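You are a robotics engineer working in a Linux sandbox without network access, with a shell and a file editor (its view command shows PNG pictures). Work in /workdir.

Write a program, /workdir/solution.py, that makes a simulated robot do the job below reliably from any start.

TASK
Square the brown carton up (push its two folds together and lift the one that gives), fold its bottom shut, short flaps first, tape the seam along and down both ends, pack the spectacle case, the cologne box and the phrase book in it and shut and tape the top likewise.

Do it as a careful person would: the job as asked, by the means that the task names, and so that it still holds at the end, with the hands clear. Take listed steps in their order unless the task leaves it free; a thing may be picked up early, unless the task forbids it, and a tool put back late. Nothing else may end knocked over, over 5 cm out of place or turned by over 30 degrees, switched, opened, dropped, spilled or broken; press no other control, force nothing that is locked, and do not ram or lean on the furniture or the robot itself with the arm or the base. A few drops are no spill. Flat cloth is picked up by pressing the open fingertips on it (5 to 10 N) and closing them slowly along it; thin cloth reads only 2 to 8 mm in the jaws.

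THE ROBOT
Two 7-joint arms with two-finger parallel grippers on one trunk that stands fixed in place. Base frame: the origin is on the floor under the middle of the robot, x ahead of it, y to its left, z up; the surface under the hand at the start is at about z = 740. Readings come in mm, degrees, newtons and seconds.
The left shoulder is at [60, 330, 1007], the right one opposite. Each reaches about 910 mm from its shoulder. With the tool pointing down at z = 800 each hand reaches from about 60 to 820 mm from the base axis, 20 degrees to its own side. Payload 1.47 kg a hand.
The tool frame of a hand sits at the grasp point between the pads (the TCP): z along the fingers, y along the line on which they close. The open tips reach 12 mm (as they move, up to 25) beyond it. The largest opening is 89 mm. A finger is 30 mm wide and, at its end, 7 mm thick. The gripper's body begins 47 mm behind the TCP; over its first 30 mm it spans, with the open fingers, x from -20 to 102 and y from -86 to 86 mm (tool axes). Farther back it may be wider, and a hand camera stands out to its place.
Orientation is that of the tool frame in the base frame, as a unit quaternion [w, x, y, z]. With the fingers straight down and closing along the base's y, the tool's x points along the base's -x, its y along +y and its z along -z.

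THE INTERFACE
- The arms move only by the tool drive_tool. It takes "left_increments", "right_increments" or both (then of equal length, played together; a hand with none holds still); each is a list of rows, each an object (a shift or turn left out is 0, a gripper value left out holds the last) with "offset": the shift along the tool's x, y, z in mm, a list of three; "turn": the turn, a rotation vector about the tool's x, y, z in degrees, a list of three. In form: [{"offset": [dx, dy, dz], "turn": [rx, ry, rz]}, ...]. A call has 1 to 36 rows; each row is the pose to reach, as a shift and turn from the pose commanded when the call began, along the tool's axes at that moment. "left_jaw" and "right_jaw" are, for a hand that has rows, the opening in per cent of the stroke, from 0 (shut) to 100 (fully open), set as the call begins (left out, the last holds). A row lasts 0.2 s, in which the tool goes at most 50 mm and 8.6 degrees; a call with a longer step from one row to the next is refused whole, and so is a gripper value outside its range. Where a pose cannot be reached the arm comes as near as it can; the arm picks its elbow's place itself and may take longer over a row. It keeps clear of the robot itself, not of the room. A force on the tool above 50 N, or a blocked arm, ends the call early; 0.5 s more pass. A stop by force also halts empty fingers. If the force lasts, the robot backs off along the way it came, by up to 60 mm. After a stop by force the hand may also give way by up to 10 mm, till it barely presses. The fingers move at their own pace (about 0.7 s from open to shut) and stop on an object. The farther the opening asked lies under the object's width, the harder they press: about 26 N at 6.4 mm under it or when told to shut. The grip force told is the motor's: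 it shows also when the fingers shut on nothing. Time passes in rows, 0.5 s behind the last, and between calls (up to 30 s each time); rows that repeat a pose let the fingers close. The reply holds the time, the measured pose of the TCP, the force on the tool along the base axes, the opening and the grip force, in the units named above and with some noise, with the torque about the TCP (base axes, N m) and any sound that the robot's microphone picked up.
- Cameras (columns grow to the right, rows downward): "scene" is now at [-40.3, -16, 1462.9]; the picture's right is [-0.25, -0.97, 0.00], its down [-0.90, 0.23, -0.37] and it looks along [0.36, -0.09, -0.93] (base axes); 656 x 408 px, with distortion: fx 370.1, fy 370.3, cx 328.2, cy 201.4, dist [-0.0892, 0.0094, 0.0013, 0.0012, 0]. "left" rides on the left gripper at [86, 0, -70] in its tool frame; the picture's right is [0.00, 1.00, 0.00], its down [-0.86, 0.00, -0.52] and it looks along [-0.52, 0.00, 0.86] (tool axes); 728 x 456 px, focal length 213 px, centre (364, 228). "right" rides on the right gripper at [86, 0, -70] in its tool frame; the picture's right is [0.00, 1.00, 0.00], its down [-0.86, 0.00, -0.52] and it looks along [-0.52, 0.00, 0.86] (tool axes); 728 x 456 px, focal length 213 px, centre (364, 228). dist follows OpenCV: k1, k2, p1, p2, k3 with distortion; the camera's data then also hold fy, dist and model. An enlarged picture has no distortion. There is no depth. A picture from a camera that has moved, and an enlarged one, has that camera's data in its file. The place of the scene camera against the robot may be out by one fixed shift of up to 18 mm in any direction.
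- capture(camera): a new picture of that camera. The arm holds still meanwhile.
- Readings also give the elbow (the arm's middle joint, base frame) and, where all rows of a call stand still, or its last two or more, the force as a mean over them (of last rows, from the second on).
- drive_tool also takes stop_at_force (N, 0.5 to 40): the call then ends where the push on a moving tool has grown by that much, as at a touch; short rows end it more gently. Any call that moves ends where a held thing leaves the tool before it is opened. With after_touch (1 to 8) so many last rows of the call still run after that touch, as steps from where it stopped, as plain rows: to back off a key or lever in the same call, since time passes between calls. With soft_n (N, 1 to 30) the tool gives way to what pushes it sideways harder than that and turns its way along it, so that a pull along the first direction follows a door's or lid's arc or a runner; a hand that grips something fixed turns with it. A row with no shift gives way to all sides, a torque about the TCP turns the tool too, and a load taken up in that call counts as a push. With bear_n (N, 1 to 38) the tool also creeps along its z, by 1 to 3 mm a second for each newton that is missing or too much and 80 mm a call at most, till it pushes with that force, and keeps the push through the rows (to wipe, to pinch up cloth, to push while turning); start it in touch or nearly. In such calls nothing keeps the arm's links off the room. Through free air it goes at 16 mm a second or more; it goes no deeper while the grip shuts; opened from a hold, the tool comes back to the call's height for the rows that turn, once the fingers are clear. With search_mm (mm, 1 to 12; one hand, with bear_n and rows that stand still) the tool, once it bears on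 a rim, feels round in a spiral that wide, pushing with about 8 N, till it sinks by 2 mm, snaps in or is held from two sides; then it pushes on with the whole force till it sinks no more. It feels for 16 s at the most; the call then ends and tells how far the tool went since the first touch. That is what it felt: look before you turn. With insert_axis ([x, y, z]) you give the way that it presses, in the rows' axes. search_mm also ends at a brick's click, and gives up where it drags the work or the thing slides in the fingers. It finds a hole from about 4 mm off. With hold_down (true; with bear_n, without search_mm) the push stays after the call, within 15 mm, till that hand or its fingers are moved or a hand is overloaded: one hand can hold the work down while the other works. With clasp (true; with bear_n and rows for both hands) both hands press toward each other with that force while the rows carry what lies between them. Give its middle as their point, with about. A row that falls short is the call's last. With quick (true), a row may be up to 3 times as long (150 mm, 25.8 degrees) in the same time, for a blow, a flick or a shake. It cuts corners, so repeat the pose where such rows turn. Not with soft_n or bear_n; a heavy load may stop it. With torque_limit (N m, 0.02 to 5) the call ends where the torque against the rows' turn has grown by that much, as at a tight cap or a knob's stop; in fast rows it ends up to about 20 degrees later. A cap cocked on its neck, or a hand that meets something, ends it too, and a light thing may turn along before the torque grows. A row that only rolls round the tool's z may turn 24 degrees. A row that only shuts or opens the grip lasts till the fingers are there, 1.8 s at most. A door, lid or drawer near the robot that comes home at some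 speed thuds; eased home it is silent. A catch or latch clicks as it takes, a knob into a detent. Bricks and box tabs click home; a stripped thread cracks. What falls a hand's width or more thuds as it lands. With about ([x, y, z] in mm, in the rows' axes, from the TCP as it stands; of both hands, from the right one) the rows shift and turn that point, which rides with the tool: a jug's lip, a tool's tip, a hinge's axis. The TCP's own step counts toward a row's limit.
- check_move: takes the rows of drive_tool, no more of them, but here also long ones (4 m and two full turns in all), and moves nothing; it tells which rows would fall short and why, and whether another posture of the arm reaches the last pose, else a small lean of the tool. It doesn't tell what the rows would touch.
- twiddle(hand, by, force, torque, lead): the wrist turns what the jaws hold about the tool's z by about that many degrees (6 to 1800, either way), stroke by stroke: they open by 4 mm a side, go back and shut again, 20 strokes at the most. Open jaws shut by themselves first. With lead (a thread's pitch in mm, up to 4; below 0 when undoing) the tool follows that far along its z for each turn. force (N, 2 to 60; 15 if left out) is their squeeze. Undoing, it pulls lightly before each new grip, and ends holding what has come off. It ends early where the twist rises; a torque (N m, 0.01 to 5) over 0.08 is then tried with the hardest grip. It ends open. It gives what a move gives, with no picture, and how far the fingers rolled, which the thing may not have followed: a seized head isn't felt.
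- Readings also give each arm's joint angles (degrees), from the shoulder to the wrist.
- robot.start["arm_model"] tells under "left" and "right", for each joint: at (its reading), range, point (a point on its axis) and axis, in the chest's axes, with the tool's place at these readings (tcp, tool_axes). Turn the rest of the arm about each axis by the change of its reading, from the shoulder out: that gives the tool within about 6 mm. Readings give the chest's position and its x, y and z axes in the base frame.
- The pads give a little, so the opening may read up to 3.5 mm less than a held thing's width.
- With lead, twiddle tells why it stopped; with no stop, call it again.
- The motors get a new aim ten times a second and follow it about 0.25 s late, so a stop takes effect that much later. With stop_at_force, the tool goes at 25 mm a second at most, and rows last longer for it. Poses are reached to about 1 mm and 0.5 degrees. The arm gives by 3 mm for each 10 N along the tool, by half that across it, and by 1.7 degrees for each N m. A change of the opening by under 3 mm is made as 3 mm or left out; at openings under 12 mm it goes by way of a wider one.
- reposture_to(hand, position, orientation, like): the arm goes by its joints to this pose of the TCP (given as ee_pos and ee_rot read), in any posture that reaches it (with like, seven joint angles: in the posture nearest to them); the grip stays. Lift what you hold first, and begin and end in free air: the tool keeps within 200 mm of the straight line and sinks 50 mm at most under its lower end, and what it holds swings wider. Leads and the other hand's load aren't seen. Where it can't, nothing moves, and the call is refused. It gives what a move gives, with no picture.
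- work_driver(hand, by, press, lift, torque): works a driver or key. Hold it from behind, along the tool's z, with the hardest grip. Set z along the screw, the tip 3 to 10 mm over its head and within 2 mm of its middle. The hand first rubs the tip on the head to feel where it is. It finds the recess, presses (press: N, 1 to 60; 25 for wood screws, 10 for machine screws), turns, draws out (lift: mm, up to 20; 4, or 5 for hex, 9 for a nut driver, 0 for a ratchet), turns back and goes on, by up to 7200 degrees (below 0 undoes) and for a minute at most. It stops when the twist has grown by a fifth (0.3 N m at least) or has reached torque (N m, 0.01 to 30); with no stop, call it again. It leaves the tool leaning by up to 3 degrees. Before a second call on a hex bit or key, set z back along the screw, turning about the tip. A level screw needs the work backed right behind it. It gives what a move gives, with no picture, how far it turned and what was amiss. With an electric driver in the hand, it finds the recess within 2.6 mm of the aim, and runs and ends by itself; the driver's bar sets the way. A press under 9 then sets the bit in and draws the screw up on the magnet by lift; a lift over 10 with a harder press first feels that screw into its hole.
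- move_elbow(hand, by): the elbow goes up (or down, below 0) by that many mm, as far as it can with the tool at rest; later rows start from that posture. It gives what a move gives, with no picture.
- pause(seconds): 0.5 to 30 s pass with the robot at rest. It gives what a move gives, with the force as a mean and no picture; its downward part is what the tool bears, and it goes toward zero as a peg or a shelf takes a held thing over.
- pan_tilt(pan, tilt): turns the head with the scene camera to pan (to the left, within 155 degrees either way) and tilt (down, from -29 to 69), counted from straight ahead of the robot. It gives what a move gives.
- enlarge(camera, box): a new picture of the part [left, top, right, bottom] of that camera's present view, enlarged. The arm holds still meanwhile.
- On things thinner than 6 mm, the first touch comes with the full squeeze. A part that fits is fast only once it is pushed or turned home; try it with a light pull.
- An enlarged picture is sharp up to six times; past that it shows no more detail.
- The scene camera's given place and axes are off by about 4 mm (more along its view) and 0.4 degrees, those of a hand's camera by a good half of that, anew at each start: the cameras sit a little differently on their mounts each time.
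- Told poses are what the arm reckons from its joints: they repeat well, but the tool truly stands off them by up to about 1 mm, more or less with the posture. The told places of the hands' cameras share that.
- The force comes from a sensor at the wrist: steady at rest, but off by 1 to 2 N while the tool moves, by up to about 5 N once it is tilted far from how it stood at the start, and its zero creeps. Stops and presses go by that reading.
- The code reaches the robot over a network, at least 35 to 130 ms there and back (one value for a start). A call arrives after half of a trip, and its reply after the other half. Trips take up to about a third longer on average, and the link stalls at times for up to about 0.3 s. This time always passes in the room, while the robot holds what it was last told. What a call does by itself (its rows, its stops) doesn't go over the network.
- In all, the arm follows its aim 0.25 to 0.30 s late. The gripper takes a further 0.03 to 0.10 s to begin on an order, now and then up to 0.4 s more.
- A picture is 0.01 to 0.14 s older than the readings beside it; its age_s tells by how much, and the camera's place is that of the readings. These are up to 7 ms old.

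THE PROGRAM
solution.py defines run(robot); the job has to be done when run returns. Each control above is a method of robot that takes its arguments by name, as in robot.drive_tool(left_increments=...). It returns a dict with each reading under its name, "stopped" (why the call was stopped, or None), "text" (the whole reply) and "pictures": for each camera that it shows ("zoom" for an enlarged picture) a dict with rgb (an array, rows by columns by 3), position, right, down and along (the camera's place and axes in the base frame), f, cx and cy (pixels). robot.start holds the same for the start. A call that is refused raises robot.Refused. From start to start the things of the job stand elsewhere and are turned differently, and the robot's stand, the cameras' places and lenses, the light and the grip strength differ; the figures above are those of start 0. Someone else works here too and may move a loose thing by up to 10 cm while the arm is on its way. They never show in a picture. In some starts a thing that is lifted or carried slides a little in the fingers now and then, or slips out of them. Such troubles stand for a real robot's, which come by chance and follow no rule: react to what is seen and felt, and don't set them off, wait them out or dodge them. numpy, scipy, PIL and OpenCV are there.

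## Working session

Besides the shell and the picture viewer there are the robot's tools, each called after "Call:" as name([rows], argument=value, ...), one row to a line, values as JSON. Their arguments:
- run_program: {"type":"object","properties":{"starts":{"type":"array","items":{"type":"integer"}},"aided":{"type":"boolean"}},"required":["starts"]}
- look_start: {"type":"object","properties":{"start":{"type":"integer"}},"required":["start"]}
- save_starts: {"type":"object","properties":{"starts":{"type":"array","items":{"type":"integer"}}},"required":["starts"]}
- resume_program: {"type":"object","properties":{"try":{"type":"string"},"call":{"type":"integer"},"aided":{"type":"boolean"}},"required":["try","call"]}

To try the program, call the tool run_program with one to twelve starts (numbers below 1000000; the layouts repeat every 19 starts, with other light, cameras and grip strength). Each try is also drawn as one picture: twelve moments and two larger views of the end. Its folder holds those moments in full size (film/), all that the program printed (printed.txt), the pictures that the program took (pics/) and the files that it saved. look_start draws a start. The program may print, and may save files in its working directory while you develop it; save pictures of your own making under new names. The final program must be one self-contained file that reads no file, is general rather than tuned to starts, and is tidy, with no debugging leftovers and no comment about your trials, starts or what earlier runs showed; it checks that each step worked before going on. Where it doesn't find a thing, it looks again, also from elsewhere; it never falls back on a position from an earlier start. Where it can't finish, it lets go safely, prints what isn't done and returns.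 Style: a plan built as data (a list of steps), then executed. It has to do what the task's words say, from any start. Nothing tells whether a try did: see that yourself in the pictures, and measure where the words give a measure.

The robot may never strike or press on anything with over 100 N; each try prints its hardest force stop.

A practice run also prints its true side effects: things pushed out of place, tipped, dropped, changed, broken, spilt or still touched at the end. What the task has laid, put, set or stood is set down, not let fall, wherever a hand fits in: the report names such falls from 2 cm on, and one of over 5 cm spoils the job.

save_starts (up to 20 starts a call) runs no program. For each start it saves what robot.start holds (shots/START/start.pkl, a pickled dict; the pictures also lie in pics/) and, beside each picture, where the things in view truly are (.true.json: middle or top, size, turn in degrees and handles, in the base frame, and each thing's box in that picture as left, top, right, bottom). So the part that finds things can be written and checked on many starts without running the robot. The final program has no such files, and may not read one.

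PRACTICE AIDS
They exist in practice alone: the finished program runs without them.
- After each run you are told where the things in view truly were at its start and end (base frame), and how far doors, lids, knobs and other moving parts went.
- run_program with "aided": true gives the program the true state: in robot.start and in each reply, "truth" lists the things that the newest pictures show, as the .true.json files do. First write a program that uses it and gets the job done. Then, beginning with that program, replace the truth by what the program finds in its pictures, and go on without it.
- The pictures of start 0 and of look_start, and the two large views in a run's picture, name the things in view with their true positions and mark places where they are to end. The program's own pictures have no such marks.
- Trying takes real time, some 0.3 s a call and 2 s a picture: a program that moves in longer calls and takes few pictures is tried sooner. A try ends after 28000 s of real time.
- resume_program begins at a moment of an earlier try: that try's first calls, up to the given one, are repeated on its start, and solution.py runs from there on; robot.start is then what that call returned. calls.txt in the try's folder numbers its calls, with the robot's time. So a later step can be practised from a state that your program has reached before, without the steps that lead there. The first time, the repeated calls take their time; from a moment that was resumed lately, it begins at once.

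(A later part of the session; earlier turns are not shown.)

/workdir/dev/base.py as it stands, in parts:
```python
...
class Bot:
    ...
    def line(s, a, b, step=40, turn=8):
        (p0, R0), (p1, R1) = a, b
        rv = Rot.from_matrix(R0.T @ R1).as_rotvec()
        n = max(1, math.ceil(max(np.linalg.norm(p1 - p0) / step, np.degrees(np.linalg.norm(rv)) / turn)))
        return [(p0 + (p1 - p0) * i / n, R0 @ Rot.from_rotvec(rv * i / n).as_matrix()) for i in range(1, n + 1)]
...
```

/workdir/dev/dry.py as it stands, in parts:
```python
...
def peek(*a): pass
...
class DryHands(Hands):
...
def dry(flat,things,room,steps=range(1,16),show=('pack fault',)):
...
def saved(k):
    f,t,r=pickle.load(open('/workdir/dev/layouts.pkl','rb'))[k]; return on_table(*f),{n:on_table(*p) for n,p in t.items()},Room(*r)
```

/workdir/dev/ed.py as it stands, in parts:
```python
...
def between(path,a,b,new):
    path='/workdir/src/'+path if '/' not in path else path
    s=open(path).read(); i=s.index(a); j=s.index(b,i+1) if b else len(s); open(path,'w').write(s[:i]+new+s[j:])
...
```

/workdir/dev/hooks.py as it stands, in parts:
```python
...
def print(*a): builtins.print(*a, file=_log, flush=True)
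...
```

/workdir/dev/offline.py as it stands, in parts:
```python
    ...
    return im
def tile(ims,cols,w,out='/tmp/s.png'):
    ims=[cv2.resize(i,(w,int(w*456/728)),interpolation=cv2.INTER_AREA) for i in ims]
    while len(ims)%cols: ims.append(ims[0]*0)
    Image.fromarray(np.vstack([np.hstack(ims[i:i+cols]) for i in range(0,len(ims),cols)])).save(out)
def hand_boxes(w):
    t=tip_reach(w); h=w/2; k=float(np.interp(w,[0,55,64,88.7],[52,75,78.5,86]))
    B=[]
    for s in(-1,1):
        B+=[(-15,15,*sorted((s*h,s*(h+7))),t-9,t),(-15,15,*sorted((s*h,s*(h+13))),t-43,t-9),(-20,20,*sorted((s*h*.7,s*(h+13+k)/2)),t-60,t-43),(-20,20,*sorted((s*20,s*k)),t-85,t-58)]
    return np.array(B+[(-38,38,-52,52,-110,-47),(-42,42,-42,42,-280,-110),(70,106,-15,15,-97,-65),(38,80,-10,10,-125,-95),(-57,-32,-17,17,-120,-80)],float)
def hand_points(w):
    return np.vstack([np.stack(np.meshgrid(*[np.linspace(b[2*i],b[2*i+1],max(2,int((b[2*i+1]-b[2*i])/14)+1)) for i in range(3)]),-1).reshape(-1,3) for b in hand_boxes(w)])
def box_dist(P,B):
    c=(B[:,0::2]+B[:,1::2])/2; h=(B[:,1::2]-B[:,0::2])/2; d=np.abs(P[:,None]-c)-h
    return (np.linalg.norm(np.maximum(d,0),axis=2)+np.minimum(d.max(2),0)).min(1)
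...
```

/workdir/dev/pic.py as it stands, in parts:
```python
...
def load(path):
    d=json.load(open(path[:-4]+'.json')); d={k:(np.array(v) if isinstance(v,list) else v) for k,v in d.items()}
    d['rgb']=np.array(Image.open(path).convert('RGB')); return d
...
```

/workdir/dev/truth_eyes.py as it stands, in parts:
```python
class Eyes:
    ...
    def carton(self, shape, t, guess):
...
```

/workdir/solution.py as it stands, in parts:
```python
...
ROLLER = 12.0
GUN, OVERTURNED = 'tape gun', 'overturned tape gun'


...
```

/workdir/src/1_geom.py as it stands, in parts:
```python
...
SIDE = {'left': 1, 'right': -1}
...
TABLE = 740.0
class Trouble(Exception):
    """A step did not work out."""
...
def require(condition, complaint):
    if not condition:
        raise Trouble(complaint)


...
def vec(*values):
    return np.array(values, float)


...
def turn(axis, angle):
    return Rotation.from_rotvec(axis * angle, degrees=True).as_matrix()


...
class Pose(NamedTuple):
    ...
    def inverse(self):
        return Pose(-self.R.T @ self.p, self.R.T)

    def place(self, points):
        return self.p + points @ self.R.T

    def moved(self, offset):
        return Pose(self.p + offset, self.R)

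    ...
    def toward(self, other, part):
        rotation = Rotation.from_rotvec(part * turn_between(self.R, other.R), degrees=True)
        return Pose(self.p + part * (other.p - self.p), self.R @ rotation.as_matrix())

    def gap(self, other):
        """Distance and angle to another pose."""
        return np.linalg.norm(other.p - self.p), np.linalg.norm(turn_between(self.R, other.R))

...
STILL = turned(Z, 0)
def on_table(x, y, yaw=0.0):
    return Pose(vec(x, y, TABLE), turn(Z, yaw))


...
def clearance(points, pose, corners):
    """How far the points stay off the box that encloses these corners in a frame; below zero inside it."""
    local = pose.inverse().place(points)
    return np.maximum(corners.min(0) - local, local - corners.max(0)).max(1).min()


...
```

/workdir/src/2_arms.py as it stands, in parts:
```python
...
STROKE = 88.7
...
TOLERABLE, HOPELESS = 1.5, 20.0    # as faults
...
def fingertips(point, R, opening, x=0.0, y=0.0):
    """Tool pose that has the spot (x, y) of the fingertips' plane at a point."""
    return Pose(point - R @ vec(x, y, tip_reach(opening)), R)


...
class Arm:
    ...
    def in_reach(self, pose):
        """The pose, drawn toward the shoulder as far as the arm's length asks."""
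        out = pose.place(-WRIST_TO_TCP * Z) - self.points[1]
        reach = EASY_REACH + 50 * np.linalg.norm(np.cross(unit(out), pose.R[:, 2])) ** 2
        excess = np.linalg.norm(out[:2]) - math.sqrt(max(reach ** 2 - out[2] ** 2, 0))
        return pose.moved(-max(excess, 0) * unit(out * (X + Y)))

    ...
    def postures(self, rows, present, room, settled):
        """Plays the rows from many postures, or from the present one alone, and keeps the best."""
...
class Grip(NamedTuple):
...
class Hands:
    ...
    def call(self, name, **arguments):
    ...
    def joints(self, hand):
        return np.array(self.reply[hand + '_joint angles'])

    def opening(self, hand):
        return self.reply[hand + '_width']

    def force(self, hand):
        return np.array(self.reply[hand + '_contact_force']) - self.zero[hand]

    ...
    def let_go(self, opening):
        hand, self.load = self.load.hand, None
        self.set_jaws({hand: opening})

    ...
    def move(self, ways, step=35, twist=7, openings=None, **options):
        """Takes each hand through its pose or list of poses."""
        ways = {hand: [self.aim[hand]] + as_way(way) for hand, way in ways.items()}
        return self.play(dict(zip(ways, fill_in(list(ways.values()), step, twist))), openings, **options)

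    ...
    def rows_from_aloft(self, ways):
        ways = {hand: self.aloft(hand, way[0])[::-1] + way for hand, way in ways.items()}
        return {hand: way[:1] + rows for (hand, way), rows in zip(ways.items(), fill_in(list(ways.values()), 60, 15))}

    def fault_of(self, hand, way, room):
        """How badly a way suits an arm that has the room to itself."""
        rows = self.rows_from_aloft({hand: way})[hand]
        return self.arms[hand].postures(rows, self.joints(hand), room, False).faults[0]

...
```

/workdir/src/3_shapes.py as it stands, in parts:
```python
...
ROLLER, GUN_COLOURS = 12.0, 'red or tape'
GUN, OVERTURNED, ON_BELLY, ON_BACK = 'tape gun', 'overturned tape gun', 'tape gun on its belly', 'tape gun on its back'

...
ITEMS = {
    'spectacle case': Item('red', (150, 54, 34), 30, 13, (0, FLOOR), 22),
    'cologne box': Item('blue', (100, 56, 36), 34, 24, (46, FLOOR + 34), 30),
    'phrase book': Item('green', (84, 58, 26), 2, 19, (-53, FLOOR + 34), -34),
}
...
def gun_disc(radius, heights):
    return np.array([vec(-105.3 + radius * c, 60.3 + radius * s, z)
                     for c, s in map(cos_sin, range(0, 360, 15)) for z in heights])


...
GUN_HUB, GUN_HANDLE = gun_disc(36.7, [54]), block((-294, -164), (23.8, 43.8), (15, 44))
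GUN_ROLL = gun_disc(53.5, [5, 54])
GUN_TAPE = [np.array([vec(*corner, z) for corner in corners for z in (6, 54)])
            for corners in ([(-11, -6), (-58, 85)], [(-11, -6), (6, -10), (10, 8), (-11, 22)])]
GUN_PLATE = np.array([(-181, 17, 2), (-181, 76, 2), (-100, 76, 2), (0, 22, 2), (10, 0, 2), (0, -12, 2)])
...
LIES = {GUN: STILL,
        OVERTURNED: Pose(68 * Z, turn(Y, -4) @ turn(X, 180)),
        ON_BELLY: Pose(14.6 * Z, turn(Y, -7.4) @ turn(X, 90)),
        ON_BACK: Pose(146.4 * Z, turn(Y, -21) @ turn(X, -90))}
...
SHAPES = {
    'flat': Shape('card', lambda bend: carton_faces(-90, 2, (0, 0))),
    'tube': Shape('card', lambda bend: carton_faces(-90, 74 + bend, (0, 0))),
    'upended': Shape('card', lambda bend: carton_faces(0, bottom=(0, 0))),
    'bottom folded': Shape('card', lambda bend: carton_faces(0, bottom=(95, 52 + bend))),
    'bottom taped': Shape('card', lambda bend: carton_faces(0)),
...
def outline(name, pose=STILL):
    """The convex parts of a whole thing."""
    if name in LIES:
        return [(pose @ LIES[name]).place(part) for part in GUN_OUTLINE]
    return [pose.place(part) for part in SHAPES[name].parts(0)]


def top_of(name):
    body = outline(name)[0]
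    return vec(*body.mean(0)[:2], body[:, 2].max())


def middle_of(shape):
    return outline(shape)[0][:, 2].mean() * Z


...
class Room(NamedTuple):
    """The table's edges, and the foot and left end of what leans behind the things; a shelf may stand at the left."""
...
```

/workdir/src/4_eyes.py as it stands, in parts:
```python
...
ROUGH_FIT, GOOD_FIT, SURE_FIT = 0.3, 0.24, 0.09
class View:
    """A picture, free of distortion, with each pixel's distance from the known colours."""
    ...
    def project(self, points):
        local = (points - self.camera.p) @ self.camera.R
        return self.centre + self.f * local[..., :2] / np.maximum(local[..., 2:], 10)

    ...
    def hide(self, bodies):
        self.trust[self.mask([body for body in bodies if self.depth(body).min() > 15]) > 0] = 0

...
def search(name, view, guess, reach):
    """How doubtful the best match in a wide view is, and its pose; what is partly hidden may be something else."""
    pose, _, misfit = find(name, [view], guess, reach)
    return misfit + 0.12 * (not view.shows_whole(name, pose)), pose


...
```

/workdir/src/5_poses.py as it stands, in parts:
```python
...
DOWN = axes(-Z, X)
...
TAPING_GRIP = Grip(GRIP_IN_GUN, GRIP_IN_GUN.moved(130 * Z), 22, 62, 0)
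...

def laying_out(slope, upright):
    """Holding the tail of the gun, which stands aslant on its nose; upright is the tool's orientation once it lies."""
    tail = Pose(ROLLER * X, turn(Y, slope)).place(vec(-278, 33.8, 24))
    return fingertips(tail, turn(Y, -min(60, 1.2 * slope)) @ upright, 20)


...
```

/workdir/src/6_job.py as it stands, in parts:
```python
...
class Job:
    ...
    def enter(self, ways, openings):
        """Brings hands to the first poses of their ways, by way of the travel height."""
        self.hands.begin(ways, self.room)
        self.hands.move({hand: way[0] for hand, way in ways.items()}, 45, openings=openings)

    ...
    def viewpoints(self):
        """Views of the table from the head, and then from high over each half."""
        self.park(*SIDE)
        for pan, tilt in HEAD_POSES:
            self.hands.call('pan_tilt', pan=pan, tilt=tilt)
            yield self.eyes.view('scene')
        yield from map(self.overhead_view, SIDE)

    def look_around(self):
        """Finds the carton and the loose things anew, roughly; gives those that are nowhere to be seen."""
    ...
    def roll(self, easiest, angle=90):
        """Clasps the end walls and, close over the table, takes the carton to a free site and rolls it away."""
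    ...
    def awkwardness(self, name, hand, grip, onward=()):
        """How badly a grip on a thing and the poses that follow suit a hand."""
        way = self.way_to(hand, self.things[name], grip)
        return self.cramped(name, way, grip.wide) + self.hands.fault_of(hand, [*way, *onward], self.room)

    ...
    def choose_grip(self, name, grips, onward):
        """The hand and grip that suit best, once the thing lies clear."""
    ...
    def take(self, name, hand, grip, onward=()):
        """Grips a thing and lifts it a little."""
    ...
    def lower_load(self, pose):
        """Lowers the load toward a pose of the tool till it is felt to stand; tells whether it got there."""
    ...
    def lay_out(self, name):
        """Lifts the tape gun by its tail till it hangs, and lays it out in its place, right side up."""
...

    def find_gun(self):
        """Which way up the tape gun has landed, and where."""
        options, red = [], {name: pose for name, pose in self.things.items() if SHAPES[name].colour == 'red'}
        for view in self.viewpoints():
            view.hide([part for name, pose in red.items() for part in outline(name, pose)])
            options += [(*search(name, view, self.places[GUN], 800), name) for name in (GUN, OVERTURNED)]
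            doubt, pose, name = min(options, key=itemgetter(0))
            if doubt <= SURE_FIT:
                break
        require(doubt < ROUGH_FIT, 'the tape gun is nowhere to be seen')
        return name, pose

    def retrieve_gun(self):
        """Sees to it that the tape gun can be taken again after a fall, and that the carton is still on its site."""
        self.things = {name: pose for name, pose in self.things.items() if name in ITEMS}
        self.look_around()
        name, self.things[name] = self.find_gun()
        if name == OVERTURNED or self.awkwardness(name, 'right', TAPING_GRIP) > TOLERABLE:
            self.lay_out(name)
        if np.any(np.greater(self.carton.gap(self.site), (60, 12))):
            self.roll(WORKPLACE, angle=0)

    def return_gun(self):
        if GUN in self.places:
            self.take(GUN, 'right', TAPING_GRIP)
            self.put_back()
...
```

```bash
cd /workdir; dev/do <<'E'
between(S,"def top_of(name):","def middle_of",'''def top_of(name):
    body = SHAPES[name].parts(0)[0]
    return vec(*body.mean(0)[:2], body[:, 2].max() + (3 if name in LIES else 0))


''')
sub(P,'''def laying_out(''','''def roll_grips(name):
    """Grips across the roll of a gun that stands on edge; on its back, its nose leaves room only toward the tail."""
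    tools = [fingertips(LIES[name].place(GUN_ROLL.mean(0)), turn(Y, lean) @ turn(Z, yaw) @ DOWN, 58)
             for lean in ((-30, 0, 30) if name == ON_BELLY else (-25,)) for yaw in (0, 180)]
    return [Grip(tool, tool.moved(170 * Z), 56, STROKE, 0, firm=False) for tool in tools]


def past_balance(name):
    """Pose of a gun that stood on edge and is tipped so far that it must sink onto its side plate."""
    pose = LIES[name].toward(STILL, 0.6) @ LIES[name].inverse()
    return pose.moved(-np.vstack(outline(name, pose))[:, 2].min() * Z)


def laying_out(''')
sub(J,'''    def find_gun(self):''','''    def lay_flat(self, name):
        """Takes a tape gun that stands on edge by its roll, and lays it on its side well clear of the carton."""
        hands, spot = self.hands, on_table(self.carton.p[0] + 190, self.carton.p[1] - 430, -20)

        def onward(_, grip):
            return [Pose((spot @ grip.hover).p, self.things[name].R @ grip.tool.R)]

        hand, grip = self.choose_grip(name, roll_grips(name), onward)
        self.take(name, hand, grip)
        down = spot @ past_balance(name) @ grip.tool
        away = down @ STILL.moved(-90 * Z)
        self.enter({hand: [down.moved(90 * Z), down, away]}, {})
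        peek(self, 'tilted')
        self.lower_load(down)
        peek(self, 'touch')
        hands.let_go(grip.wide)
        peek(self, 'open')
        hands.move({hand: away}, 8)
        peek(self, 'lies')

    def find_gun(self):''')
between(J,"    def find_gun(self):","        if np.any(np.greater(self.carton.gap(self.site)",'''    def find_gun(self):
        """Notes where the tape gun has come to rest, and tells which way up."""
        self.things = {name: pose for name, pose in self.things.items() if name in ITEMS}
        self.look_around()
        options, others = [], {**self.things, self.shape: self.carton}
        for view in self.viewpoints():
            view.hide([part for name, pose in others.items() for part in outline(name, pose)])
            options += [(*search(name, view, self.places[GUN], 800), name) for name in LIES]
            doubt, pose, name = min(options, key=itemgetter(0))
            if doubt <= SURE_FIT:
                break
        require(doubt < ROUGH_FIT, 'the tape gun is nowhere to be seen')
        self.things[name] = pose
        return name

    def retrieve_gun(self):
        """Sees to it that the tape gun can be taken again after a fall, and that the carton is still on its site."""
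        name = self.find_gun()
        if name in ON_EDGE:
            self.lay_flat(name)
            name = self.find_gun()
        require(name not in ON_EDGE, 'the tape gun still stands on edge')
        if name == OVERTURNED or self.awkwardness(name, 'right', TAPING_GRIP) > TOLERABLE:
            self.lay_out(name)
''')
sub(S,"GUN, OVERTURNED, ON_BELLY, ON_BACK = 'tape gun', 'overturned tape gun', 'tape gun on its belly', 'tape gun on its back'","GUN, OVERTURNED = 'tape gun', 'overturned tape gun'\nON_BELLY, ON_BACK = ON_EDGE = 'tape gun on its belly', 'tape gun on its back'")
E
cat dev/dry.py | head -50; cat dev/t_dry.py | head -30
```

```text
"""kinematic dry run of the whole job: dry(flat, things, room, site) -> faults per step"""
exec(open('/workdir/dev/offline.py').read())
def peek(*a): pass
def note(*a): print(*a)
class DryHands(Hands):
    def __init__(s):
        super().__init__(FakeRobot); s.reply=dict(START); s.log=[]
        for h in SIDE: set_joints(s,h,HOME[h])
    def rank_postures(s,*a):
        r=super().rank_postures(*a); s.last=r[1].min(); return r
    def falling_short(s,rows):
        for h,r in rows.items():
            g=np.array([a.gap(b) for a,b in zip(r,r[1:])]).sum(0); s.longest=np.maximum(getattr(s,'longest',0),g)
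        return []
    def call(s,name,**k):
        if name=='reposture_to': set_joints(s,k['hand'],k['like']); s.log.append(s.last)
        return {'stopped':None}
    def play(s,rows,openings=None,**o):
        for h,ps in rows.items():
            q=s.joints(h)[None]
            for p in ps[2::3]+ps[-1:]: q,m=s.arms[h].solve(q,p,3)
            set_joints(s,h,q[0]); s.aim[h]=ps[-1]
    def check_load(s): pass
    def press(s,*a,**k): pass
    def pose(s,h): return s.aim[h] if hasattr(s,'aim') and not getattr(s,'raw',0) else Hands.pose(s,h)
    def opening(s,h): return s.load.grip.width if s.load else 50
_sj=set_joints
def set_joints(h,hand,q): h.raw=1; _sj(h,hand,q); h.raw=0
class DryEyes:
    def __init__(s,h): s.hands=h
    def look(s,c): return []
    def load_in_hand(s): return s.hands.load.grip.tool.inverse()
    def watch_load(s): return 0,0
def dry(flat,things,room,steps=range(1,16),show=('pack fault',)):
    global require,print,find,shows_tape,area_inside
    job=Job(FakeRobot); job.hands=DryHands(); job.eyes=DryEyes(job.hands); job.carton,job.things,job.room=flat,dict(things),room
    out=[]; notes=[]
    import builtins; require=lambda *a:None; print=lambda *a:notes.append(round(float(a[1]),2)) if a[0] in show else None; find=lambda n,v,g,r:Sighting(g,0,0)
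    job.is_packed=lambda n:job.things.pop(n)
    plan=make_plan(job)
    for i in steps:
        job.hands.log=[]
        for a in plan[i].actions: a()
        if plan[i].check: plan[i].check()
        out.append(round(float(max(job.hands.log or [0])),2))
    print=builtins.print
    return job.carton.p[:2],job.hands.longest,out,notes
def layout(k):
    T={t['name']:t for c in('scene','left','right') for t in json.load(open(f'/workdir/shots/{k}/pics/000_{c}.true.json'))['things']}
    st=pickle.load(open(f'/workdir/shots/{k}/start.pkl','rb')); h=fake_hands(st); V=[View(st['pictures'][c],h.outlines()) for c in('scene','left','right')]
exec(open('/workdir/dev/dry.py').read())
for k in map(int,sys.argv[1:]):
    f,t,r=saved(k); print(k,*dry(f,t,r),flush=True)
```

```bash
cd /workdir; sed -n 50,80p dev/dry.py; cat > /tmp/t4.py <<'E'
exec(open('/workdir/dev/dry.py').read())
for name in ON_EDGE:
    print(name,'past balance: lowest roll/handle/plate',[round(past_balance(name).place(LIES[name].place(p))[:,2].min()) for p in (GUN_ROLL,GUN_HANDLE,GUN_PLATE)])
    for g in roll_grips(name):
        t=past_balance(name)@g.tool
        own=np.vstack([np.linspace(a,b,12) for part in (GUN_PLATE,GUN_TAPE[1],GUN_HANDLE) for a,b in zip(part,np.roll(part,1,0))]+[gun_disc(53.5,[5,30,54])])
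        own=g.tool.inverse().place(LIES[name].place(own))
        print('  lowest of hand',[round(t.place(hand_points(w))[:,2].min()) for w in (56,88)],'own gap',round(box_dist(own,hand_boxes(56)[8:]).min()),'z axis',t.R[:,2]*10)
for k in (0,1,2,5,6,8,11,16):
    f,things,room=saved(k); out=[]
    h=DryHands()
    for c in ((330,-320),(378,-250),(420,-190)):
        carton=on_table(*c); spot=on_table(c[0]+190,c[1]-430,-20); row=[]
        for name in ON_EDGE:
            for g in roll_grips(name):
                down=spot@past_balance(name)@g.tool; way=[down.moved(90*Z),down,down@STILL.moved(-90*Z)]
                P=h.arms['right'].postures(h.rows_from_aloft({'right':way})['right'],h.joints('right'),room,False)
                gap=clearance(P.links[0][:,4:15].reshape(-1,3),carton,np.vstack(outline('bottom folded')))-50
                row.append(f'{P.faults[0]:.1f}/{gap:.0f}')
        print(k,c,' '.join(row),'| taping grip',round(h.fault_of('right',[spot@TAPING_GRIP.hover,spot@TAPING_GRIP.tool],room),2))
    if k==1: break
for k in range(19):
    f,things,room=saved(k); print(k,things[GUN].p[:2],round(things[GUN].yaw),np.array(room))
E
python3 /tmp/t4.py
```

```text
    st=pickle.load(open(f'/workdir/shots/{k}/start.pkl','rb')); h=fake_hands(st); V=[View(st['pictures'][c],h.outlines()) for c in('scene','left','right')]
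    def thing(n):
        t=T.get({'flat':'brown carton','tape gun':'red tape gun'}.get(n,n))
        if t is None: return min((find(n,[v],on_table(450,-200),900) for v in V),key=lambda s:s.misfit).pose
        if n=='flat': return on_table(*t['centre'][:2],t['yaw']+90)@Pose(-70*Y,np.eye(3))
        if n=='tape gun': return on_table(*t['centre'][:2],t['yaw'])@Pose(vec(141.5,-50.2,0),np.eye(3))
        return on_table(*t['centre'][:2],t['yaw']+(90 if t['size'][0]<t['size'][1] else 0))
    flat=thing('flat'); things={n:thing(n) for n in['tape gun',*ITEMS]}
    return flat,things,find_room(V[0],flat,things)
def saved(k):
    f,t,r=pickle.load(open('/workdir/dev/layouts.pkl','rb'))[k]; return on_table(*f),{n:on_table(*p) for n,p in t.items()},Room(*r)
tape gun on its belly past balance: lowest roll/handle/plate [12, 20, 3]
  lowest of hand [26, 22] own gap 16 z axis [ 4.3 -7.4 -5.2]
  lowest of hand [26, 22] own gap 16 z axis [ 4.3 -7.4 -5.2]
  lowest of hand [34, 27] own gap 16 z axis [-0.8 -8.1 -5.9]
  lowest of hand [34, 27] own gap 16 z axis [-0.8 -8.1 -5.9]
  lowest of hand [24, 20] own gap 16 z axis [-5.7 -6.6 -5. ]
  lowest of hand [24, 20] own gap 16 z axis [-5.7 -6.6 -5. ]
tape gun on its back past balance: lowest roll/handle/plate [4, 27, 14]
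  lowest of hand [24, 17] own gap 11 z axis [ 2.1  8.  -5.6]
  lowest of hand [24, 17] own gap 11 z axis [ 2.1  8.  -5.6]
0 (330, -320) 0.2/-44 0.3/-78 0.1/14 0.4/20 0.2/39 0.9/51 0.2/131 0.3/132 | taping grip 0.68
0 (378, -250) 0.2/-44 0.3/-44 0.1/15 0.4/24 0.3/31 0.7/32 0.2/142 0.3/141 | taping grip 0.69
0 (420, -190) 0.2/-44 0.2/-44 0.1/15 0.3/20 17.4/15 17.8/16 0.2/161 0.3/156 | taping grip 0.69
1 (330, -320) 0.2/-44 0.3/-78 0.1/14 0.4/20 0.2/39 0.9/51 0.2/131 0.3/132 | taping grip 0.68
1 (378, -250) 0.2/-44 0.3/-44 0.1/15 0.4/24 0.3/31 0.7/32 0.2/142 0.3/141 | taping grip 0.69
1 (420, -190) 0.2/-44 0.2/-44 0.1/15 0.3/20 17.3/15 17.7/16 0.2/161 0.3/156 | taping grip 0.69
0 [ 587.2 -637.9] -14 [204.6 226.8 666.6  -1. ]
1 [ 612.1 -470.9] 10 [216.  340.1 702.  134. ]
2 [ 723.6 -682.3] -5 [ 269.6  127.   734.6 -151. ]
3 [ 594.7 -550.9] 15 [268.4 282.3 694.4 116. ]
4 [ 626.4 -558.5] 34 [ 206.7  123.9  683.7 -169. ]
5 [ 558.  -599.6] 10 [211.4 228.9 667.4 140. ]
6 [ 681.  -587.4] 36 [ 311.2  190.3  782.2 -169. ]
7 [ 657.6 -645.9] 1 [206.9 170.9 659.9  20. ]
8 [ 550.9 -507.3] 19 [208.  228.9 613.  -61. ]
9 [ 688.6 -528.4] 9 [316.3 240.7 778.3 -37. ]
10 [ 648.2 -621.9] -14 [249.7 269.3 678.7 143. ]
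11 [ 674.8 -584.3] 8 [313.1 178.2 715.1 -10. ]
12 [ 679.4 -441.5] 34 [250.1 278.9 751.1  68. ]
13 [ 623.5 -531.7] -6 [262.7 261.2 703.7 -85. ]
14 [ 616.2 -597.2] 2 [ 253.6  187.8  715.6 -100. ]
15 [ 806.3 -538.9] 28 [318.4 233.9 738.4   8. ]
16 [ 620.8 -443.2] 60 [205.4 233.9 646.4 134. ]
17 [ 691.3 -616.6] -14 [320.2 275.7 743.2  50. ]
18 [ 663.5 -602.3] 11 [209.  223.2 518.  -16. ]
```

```bash
cd /workdir; cat > /tmp/t5.py <<'E'
exec(open('/workdir/dev/dry.py').read())
from multiprocessing import Pool
h=DryHands(); room=Room(210,230,640,0)
def work(a):
    name,dx,dy,yaw=a; F=[];G=[];T=[]
    for c in ((340,-300),(410,-200)):
        carton=on_table(*c); spot=on_table(c[0]+dx,c[1]+dy,yaw); f=[];gg=[]
        for g in roll_grips(name):
            down=spot@past_balance(name)@g.tool; way=[down.moved(90*Z),down,down@STILL.moved(-90*Z)]
            P=h.arms['right'].postures(h.rows_from_aloft({'right':way})['right'],h.joints('right'),room,False)
            gg.append(clearance(P.links[0][:,4:15].reshape(-1,3),carton,np.vstack(outline('bottom folded')))-50); f.append(P.faults[0])
        F.append(max(f)); G.append(min(gg)); T.append(h.fault_of('right',[h.arms['right'].in_reach(spot@TAPING_GRIP.hover),spot@TAPING_GRIP.tool],room))
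    return f"{name[-5:]} {dx} {dy} {yaw}: fault {np.array(F)} gap {np.array(G).astype(int)} taping {np.array(T)}"
with Pool(2) as p:
    for r in p.imap(work,[(ON_BELLY,dx,dy,yaw) for yaw in(30,55) for dx in(150,200) for dy in(-270,-330)]+[(ON_BACK,dx,dy,yaw) for yaw in(0,30) for dx in(150,200) for dy in(-270,-330)]): print(r,flush=True)
E
time python3 /tmp/t5.py
```

```text
belly 150 -270 30: fault [1.2 1.7] gap [-87 -79] taping [0.7 0.7]
belly 150 -330 30: fault [0.4 1. ] gap [-55 -70] taping [0.7 0.7]
belly 200 -270 30: fault [0.9 0.7] gap [-101  -99] taping [0.7 0.7]
belly 200 -330 30: fault [0.5 0.6] gap [-74 -70] taping [0.7 0.7]
belly 150 -270 55: fault [0.4 0.4] gap [-108 -106] taping [0.7 0.7]
belly 150 -330 55: fault [0.4 0.4] gap [-86 -84] taping [0.7 0.7]
belly 200 -270 55: fault [0.4 0.4] gap [-79 -76] taping [0.7 0.7]
belly 200 -330 55: fault [0.4 0.3] gap [-75 -61] taping [0.7 0.7]
 back 150 -270 0: fault [0.3 0.3] gap [100 100] taping [1.2 2.3]
 back 150 -330 0: fault [0.3 0.3] gap [143 157] taping [0.7 1. ]
 back 200 -270 0: fault [0.3 0.3] gap [100 100] taping [0.8 0.9]
 back 200 -330 0: fault [0.3 0.3] gap [136 147] taping [0.7 0.7]
 back 150 -270 30: fault [0.3 0.3] gap [129 139] taping [0.7 0.7]
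 back 150 -330 30: fault [0.5 0.3] gap [112 151] taping [0.7 0.7]
 back 200 -270 30: fault [0.3 0.3] gap [110 140] taping [0.7 0.7]
 back 200 -330 30: fault [11.7  0.4] gap [ 67 141] taping [0.7 0.7]
real	0m5.332s
user	0m10.100s
sys	0m0.231s
```

```bash
cd /workdir; sed -i 's/^    for r in p.imap.*/    for r in p.imap(work,[(n,dx,dy,yaw) for n in ON_EDGE for yaw in(10,30,50) for dx in(170,220) for dy in(-430,-480)]): print(r,flush=True)/' /tmp/t5.py; python3 /tmp/t5.py; python3 - <<'E'
exec(open('/workdir/dev/offline.py').read())
ims=[]
for r in ('078_start154','078_start158','078_start156','078_start159'):
    L=[json.loads(l) for l in open(f'/workdir/runs/{r}/looks.jsonl')]; pics=sorted(glob.glob(f'/workdir/runs/{r}/pics/*_right.png'))
    k=next(k for k in L if k['shape']=='tape gun' and k['shots'][0][0]=='right'); p=load(pics[k['shots'][0][1]]); v=View(p,[])
    xs,ys=np.arange(1100,100,-2.5),np.arange(400,-1300,-2.5); g=np.stack(np.broadcast_arrays(xs[:,None],ys,TABLE),2)
    im=cv2.remap(p['rgb'],v.project(g).astype(np.float32),None,cv2.INTER_LINEAR).copy()
    for y in range(-1200,400,200): cv2.putText(im,str(y),(int((400-y)/2.5),390),0,.4,(255,255,0),1); cv2.line(im,(int((400-y)/2.5),370),(int((400-y)/2.5),400),(255,255,0),1)
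    ims.append(im)
Image.fromarray(np.vstack([np.hstack(ims[:2]),np.hstack(ims[2:])])).save('/tmp/s.png')
E
```

```text
belly 170 -430 10: fault [0.6 0.5] gap [-55 -54] taping [0.7 0.7]
belly 170 -480 10: fault [0.5 0.5] gap [-43 -51] taping [0.7 0.7]
belly 220 -430 10: fault [0.5 0.6] gap [-46 -56] taping [0.7 0.7]
belly 220 -480 10: fault [0.6 0.6] gap [-40 -51] taping [0.7 0.7]
belly 170 -430 30: fault [0.4 0.5] gap [ -9 -54] taping [0.7 0.7]
belly 170 -480 30: fault [0.4 0.5] gap [ -2 -38] taping [0.7 0.7]
belly 220 -430 30: fault [0.5 0.5] gap [-65 -46] taping [0.7 0.7]
belly 220 -480 30: fault [0.5 0.5] gap [-18 -44] taping [0.7 0.7]
belly 170 -430 50: fault [0.4 0.4] gap [-18 -13] taping [0.7 0.7]
belly 170 -480 50: fault [0.4 0.4] gap [19 35] taping [10.1  0.7]
belly 220 -430 50: fault [0.4 0.4] gap [-21 -13] taping [0.7 0.7]
belly 220 -480 50: fault [0.4 0.4] gap [15 33] taping [14.3  0.7]
 back 170 -430 10: fault [8.1 0.3] gap [125 161] taping [0.7 0.7]
 back 170 -480 10: fault [28.4  0.9] gap [103 189] taping [0.7 0.7]
 back 220 -430 10: fault [18.2  0.3] gap [128 150] taping [0.7 0.7]
 back 220 -480 10: fault [37.4 14.6] gap [123 154] taping [0.7 0.7]
 back 170 -430 30: fault [44.4 23.3] gap [120 128] taping [0.7 0.7]
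 back 170 -480 30: fault [64.5 41.7] gap [121 148] taping [0.7 0.7]
 back 220 -430 30: fault [56.5 37.1] gap [112 126] taping [0.7 0.7]
 back 220 -480 30: fault [77.4 55.2] gap [104 193] taping [0.7 0.7]
 back 170 -430 50: fault [71.  54.3] gap [ 72 152] taping [0.7 0.7]
 back 170 -480 50: fault [92.1 72.6] gap [ 98 165] taping [10.1  0.7]
 back 220 -430 50: fault [82.4 73.4] gap [ 93 127] taping [0.7 0.7]
 back 220 -480 50: fault [103.   85.9] gap [ 92 158] taping [14.3  0.7]
```

View /tmp/s.png

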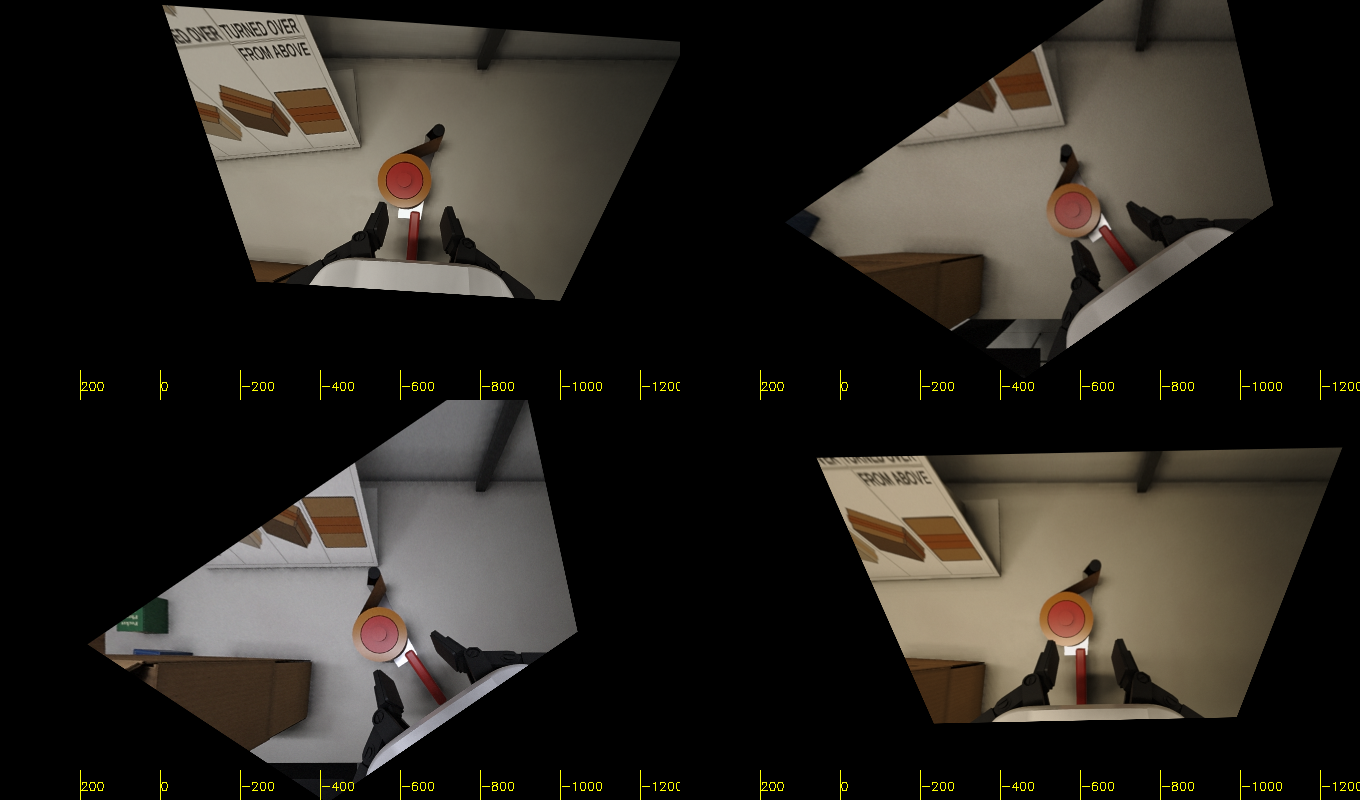

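```bash
cd /workdir; sed -i 's/toward(STILL, 0.6)/toward(STILL, 0.5)/' src/5_poses.py; sed -i 's/-90\*Z/-70*Z/; s/^    for r in p.imap.*/    for r in p.imap(work,[(n,dx,dy,yaw) for n in ON_EDGE for yaw in(-20,10,40) for dx in(170,220) for dy in(-380,-440)]): print(r,flush=True)/; s/G.append(min(gg))/G+=[min(gg[:2]),min(gg[2:4] or gg),min(gg[4:] or gg)]/' /tmp/t5.py; python3 /tmp/t5.py
```

```text
belly 170 -380 -20: fault [0.5 0.3] gap [-25  22 -24 -25  22  41] taping [0.8 0.8]
belly 170 -440 -20: fault [0.6 0.4] gap [-56 -24 -29  -4  41  63] taping [0.7 0.7]
belly 220 -380 -20: fault [ 0.5 10.1] gap [-25  30  43 -25  33  46] taping [0.7 0.7]
belly 220 -440 -20: fault [ 0.8 12.8] gap [-37 -15  52  -4  53 -10] taping [0.7 0.7]
belly 170 -380 10: fault [0.4 0.4] gap [ 23 -23 -35 -20  -7 -36] taping [0.7 0.7]
belly 170 -440 10: fault [0.4 0.4] gap [ 47   6 -33  14  16 -25] taping [0.7 0.7]
belly 220 -380 10: fault [0.4 0.4] gap [  9  -1 -26 -15 -27 -29] taping [0.7 0.7]
belly 220 -440 10: fault [0.4 0.4] gap [ 41  21 -23  11 -29 -24] taping [0.7 0.7]
belly 170 -380 40: fault [0.3 0.4] gap [102  20  -9 127  54  -2] taping [0.7 0.7]
belly 170 -440 40: fault [0.3 0.4] gap [130  73  18 141  -2 -31] taping [0.7 0.7]
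belly 220 -380 40: fault [0.4 0.4] gap [102   3 -43 122  57 -33] taping [0.7 0.7]
belly 220 -440 40: fault [0.4 0.4] gap [128  73  32 137  91 -34] taping [0.7 0.7]
 back 170 -380 -20: fault [0.2 0.2] gap [133 133 133 142 142 142] taping [0.8 0.8]
 back 170 -440 -20: fault [0.2 0.2] gap [143 143 143 162 162 162] taping [0.7 0.7]
 back 220 -380 -20: fault [0.2 0.2] gap [128 128 128 133 133 133] taping [0.7 0.7]
 back 220 -440 -20: fault [0.2 0.2] gap [145 145 145 159 159 159] taping [0.7 0.7]
 back 170 -380 10: fault [0.2 0.2] gap [143 143 143 156 156 156] taping [0.7 0.7]
 back 170 -440 10: fault [0.2 0.2] gap [130 130 130 168 168 168] taping [0.7 0.7]
 back 220 -380 10: fault [0.2 0.2] gap [133 133 133 161 161 161] taping [0.7 0.7]
 back 220 -440 10: fault [0.2 0.2] gap [114 114 114 151 151 151] taping [0.7 0.7]
 back 170 -380 40: fault [14.3  0.2] gap [ 68  68  68 148 148 148] taping [0.7 0.7]
 back 170 -440 40: fault [36.9 17.8] gap [131 131 131 145 145 145] taping [0.7 0.7]
 back 220 -380 40: fault [28.  12.6] gap [ 83  83  83 135 135 135] taping [0.7 0.7]
 back 220 -440 40: fault [49.3 33.8] gap [ 88  88  88 127 127 127] taping [0.7 0.7]
```

```bash
cd /workdir; dev/do <<'E'
sub(P,"((-30, 0, 30) if name == ON_BELLY else (-25,))","((-25, 0) if name == ON_BELLY else (-25,))")
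sub(J,'''        hands, spot = self.hands, on_table(self.carton.p[0] + 190, self.carton.p[1] - 430, -20)
''','''        hands = self.hands
        # The spot is turned so that the tipped hand leans away from the carton.
        spot = on_table(self.carton.p[0] + 200, self.carton.p[1] - 420, 45 if name == ON_BELLY else -10)
''')
sub(J,"away = down @ STILL.moved(-90 * Z)","away = down @ STILL.moved(-70 * Z)")
E
grep -n "check_load\|slipped\|^== " runs/078_start154/log.txt | head; grep -n "check_load\|slipped\|^== " runs/078_start158/log.txt | head; grep -n "check_load\|slipped\|INJECT\|^== " runs/061_start92/log.txt | head;  sed -n 225,232p runs/078_start154/calls.txt | cut -c1-150; cat runs/078_start154/state4.json
```

```text
1:== 0 find the things call 0 t 0
21:== 1 square the carton up call 25 t 28
34:== 2 stand it bottom up call 81 t 142
43:== 3 fold the bottom shut call 109 t 200
52:== 4 tape the bottom call 142 t 275
70:   at ['put_back:1453', 'enter:1068', 'move:404', 'play:362', 'check_load:392'] call 227
71:Could not tape the bottom: the tape gun slipped out of the fingers.
1:== 0 find the things call 0 t 0
21:== 1 square the carton up call 25 t 27
34:== 2 stand it bottom up call 81 t 138
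43:== 3 fold the bottom shut call 108 t 195
52:== 4 tape the bottom call 142 t 269
59:   at ['lay_strip:1478', 'enter:1067', 'begin:497', 'withdraw:443', 'move:404', 'play:362', 'check_load:392'] call 160
60:Could not tape the bottom: the tape gun slipped out of the fingers.
1:== 0 find the things call 0 t 0
11:== 1 slide the flat carton clear call 14 t 17
17:== 2 square the carton up call 38 t 53
27:== 3 stand it bottom up call 70 t 129
36:== 4 fold the bottom shut call 98 t 186
45:== 5 tape the bottom call 131 t 261
50:INJECT tape gun at [ 424 -521 1035] call 150
52:   at ['lay_strip:1419', 'enter:1026', 'begin:489', 'withdraw:436', 'move:397', '_play2:1771', 'set_jaws:407', '_play2:1773', 'play:354', 'check_load:384'] call 150
53:Could not tape the bottom: the tape gun slipped out of the fingers.
225 413.5 s check_move
226 414.3 s drive_tool
227 415.9 s drive_tool
228 421.5 s drive_tool
229 424.8 s reposture_to
230 424.9 s check_move
231 426.4 s drive_tool
232 427.2 s drive_tool
{"n": 142, "shape": "bottom folded", "things": {"tape gun": [733.2214425506197, -680.3216172930021, -3.7410912381449895], "spectacle case": [413.12858232375106, 36.81700110242532, 0.5894416954676985], "cologne box": [404.8264311880489, -58.20740178975541, 4.572963084784807], "phrase book": [601.3358351042989, 13.81889365211616, 61.95116116694855]}, "places": {}, "room": [254.08115710874824, 127.5871360840275, 713.0811571087482, -100.0], "carton": [367.10556916118605, -257.51890092768804, -4.123015268350996], "head": [-4.132169980486651, 2.8267139359402336, 0.0]}
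```

```bash
cd /workdir; cat > dev/x_edge.py <<'E'
def gunpeek(job, tag):
    if tag not in ('tilted', 'touch', 'open', 'lies', 'hangs'): return
    r = job.hands.call('capture', camera='scene'); t = [t for t in r.get('truth') or [] if 'gun' in t['name']]
    r = job.hands.call('capture', camera='right'); t += [t for t in r.get('truth') or [] if 'gun' in t['name']]
    h = job.hands
    print('   gun', tag, *([t[0]['centre'], t[0]['yaw'], t[0]['tilt'], 'in tool', h.pose('right').inverse().place(np.array(t[0]['centre']))] if t else []), 'F', h.force('right'), 'w', h.opening('right'), h.pose('right').p)
peek = lambda job, tag='': gunpeek(job, tag)
_mp = make_plan
def make_plan(job):
    plan = _mp(job); job.places[GUN] = job.things[GUN]; job.hands.zero = {h: np.array(job.hands.reply[h + '_contact_force']) for h in SIDE}
    first = [True]
    def fail_once():
        if first: first.pop(); raise Trouble('resumed')
    return [plan[0]._replace(actions=[fail_once] + plan[0].actions)] + plan[1:]
E
dev/build quiet from=78:4 s=154 to=6 extra=dev/x_edge.py
```

```text
resume 078_start154 142
```

Call:
resume_program(try="078_start154", call=227, aided=true)

```text
start 154: the program ran to its end; ended at 586 s after 112 calls; force stops 0; side effects: none; picture: runs/079_start154/film.png
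truly, at the start (base frame, mm): brown carton middle [458.0, -248.0, 742.0], turned -92.0 degrees; spectacle case middle [412.0, 34.0, 757.0], turned -180.0 degrees; brown carton inside top [416.0, -247.0, 813.0], turned -92.0 degrees; cologne box middle [402.0, -60.0, 758.0], turned -86.0 degrees; phrase book middle [602.0, 9.0, 753.0], turned 153.0 degrees; brown carton back wall middle [452.0, -388.0, 751.0], turned to 178.0 degrees (shut 90.0, open 0.0); brown carton back bottom flap middle [368.0, -385.0, 751.0], turned to 0.0 degrees (shut 90.0, open 0.0); brown carton back top flap middle [536.0, -391.0, 751.0], turned to 0.0 degrees (shut 90.0, open 0.0); red tape gun middle [588.0, -620.0, 769.0], turned -5.0 degrees; brown carton front bottom flap middle [374.0, -245.0, 742.0], turned to 0.0 degrees (shut 90.0, open 0.0); brown carton front top flap middle [541.0, -252.0, 742.0], turned to 0.0 degrees (shut 90.0, open 0.0); brown carton left wall middle [459.0, -213.0, 748.0], turned to 2.0 degrees (shut 90.0, open 0.0); brown carton left bottom flap middle [379.0, -210.0, 748.0], turned to 0.0 degrees (shut 90.0, open 0.0); brown carton left top flap middle [539.0, -216.0, 748.0], turned to 0.0 degrees (shut 90.0, open 0.0); grey paperback book middle [780.0, 270.0, 1055.0], turned -84.0 degrees; front half of the grey paperback book middle [780.0, 270.0, 1064.0], turned to -0.0 degrees (shut 0.0, open 180.0)
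truly, at the end (base frame, mm): brown carton middle [298.0, -250.0, 859.0], turned -95.0 degrees; spectacle case middle [412.0, 34.0, 757.0], turned -180.0 degrees; brown carton inside top [370.0, -256.0, 901.0], turned -95.0 degrees; cologne box middle [402.0, -60.0, 758.0], turned -86.0 degrees; phrase book middle [602.0, 9.0, 753.0], turned 153.0 degrees; red tape gun middle [591.0, -618.0, 769.0], turned -4.0 degrees; brown carton right wall middle [361.0, -365.0, 859.0], turned to 87.2 degrees (shut 90.0, open 0.0); brown carton right bottom flap middle [365.0, -331.0, 897.0], turned to 99.4 degrees (shut 90.0, open 0.0); brown carton back wall middle [441.0, -268.0, 859.0], turned to 92.8 degrees (shut 90.0, open 0.0); brown carton back top flap middle [440.0, -268.0, 775.0], turned to 1.2 degrees (shut 90.0, open 0.0); brown carton back bottom flap middle [405.0, -265.0, 907.0], turned to 90.6 degrees (shut 90.0, open 0.0); carton leaflet middle [800.0, -283.0, 873.0], turned -84.0 degrees; brown carton front bottom flap middle [334.0, -253.0, 907.0], turned to 90.4 degrees (shut 90.0, open 0.0)
truly, parts that move: brown carton back wall turns from 90 (shut) to 0 (open) degrees: 178 at the start, 52.9 to 178 on the way, 92.8 at the end; brown carton back bottom flap turns from 90 (shut) to 0 (open) degrees: 0 at the start, 0 to 90.6 on the way, 90.6 at the end; brown carton back top flap turns from 90 (shut) to 0 (open) degrees: 0 at the start, 0 to 2.4 on the way, 1.2 at the end; brown carton front bottom flap turns from 90 (shut) to 0 (open) degrees: 0 at the start, 0 to 90.5 on the way, 90.4 at the end; brown carton front top flap turns from 90 (shut) to 0 (open) degrees: 0 at the start, -0.5 to 2.8 on the way, 0.9 at the end; brown carton left wall turns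 from 90 (shut) to 0 (open) degrees: 2 at the start, 2 to 127.1 on the way, 87.2 at the end; brown carton left bottom flap turns from 90 (shut) to 0 (open) degrees: 0 at the start, 0 to 160.4 on the way, 93.6 at the end; brown carton left top flap turns from 90 (shut) to 0 (open) degrees: 0 at the start, 0 to 0 on the way, 0 at the end
```

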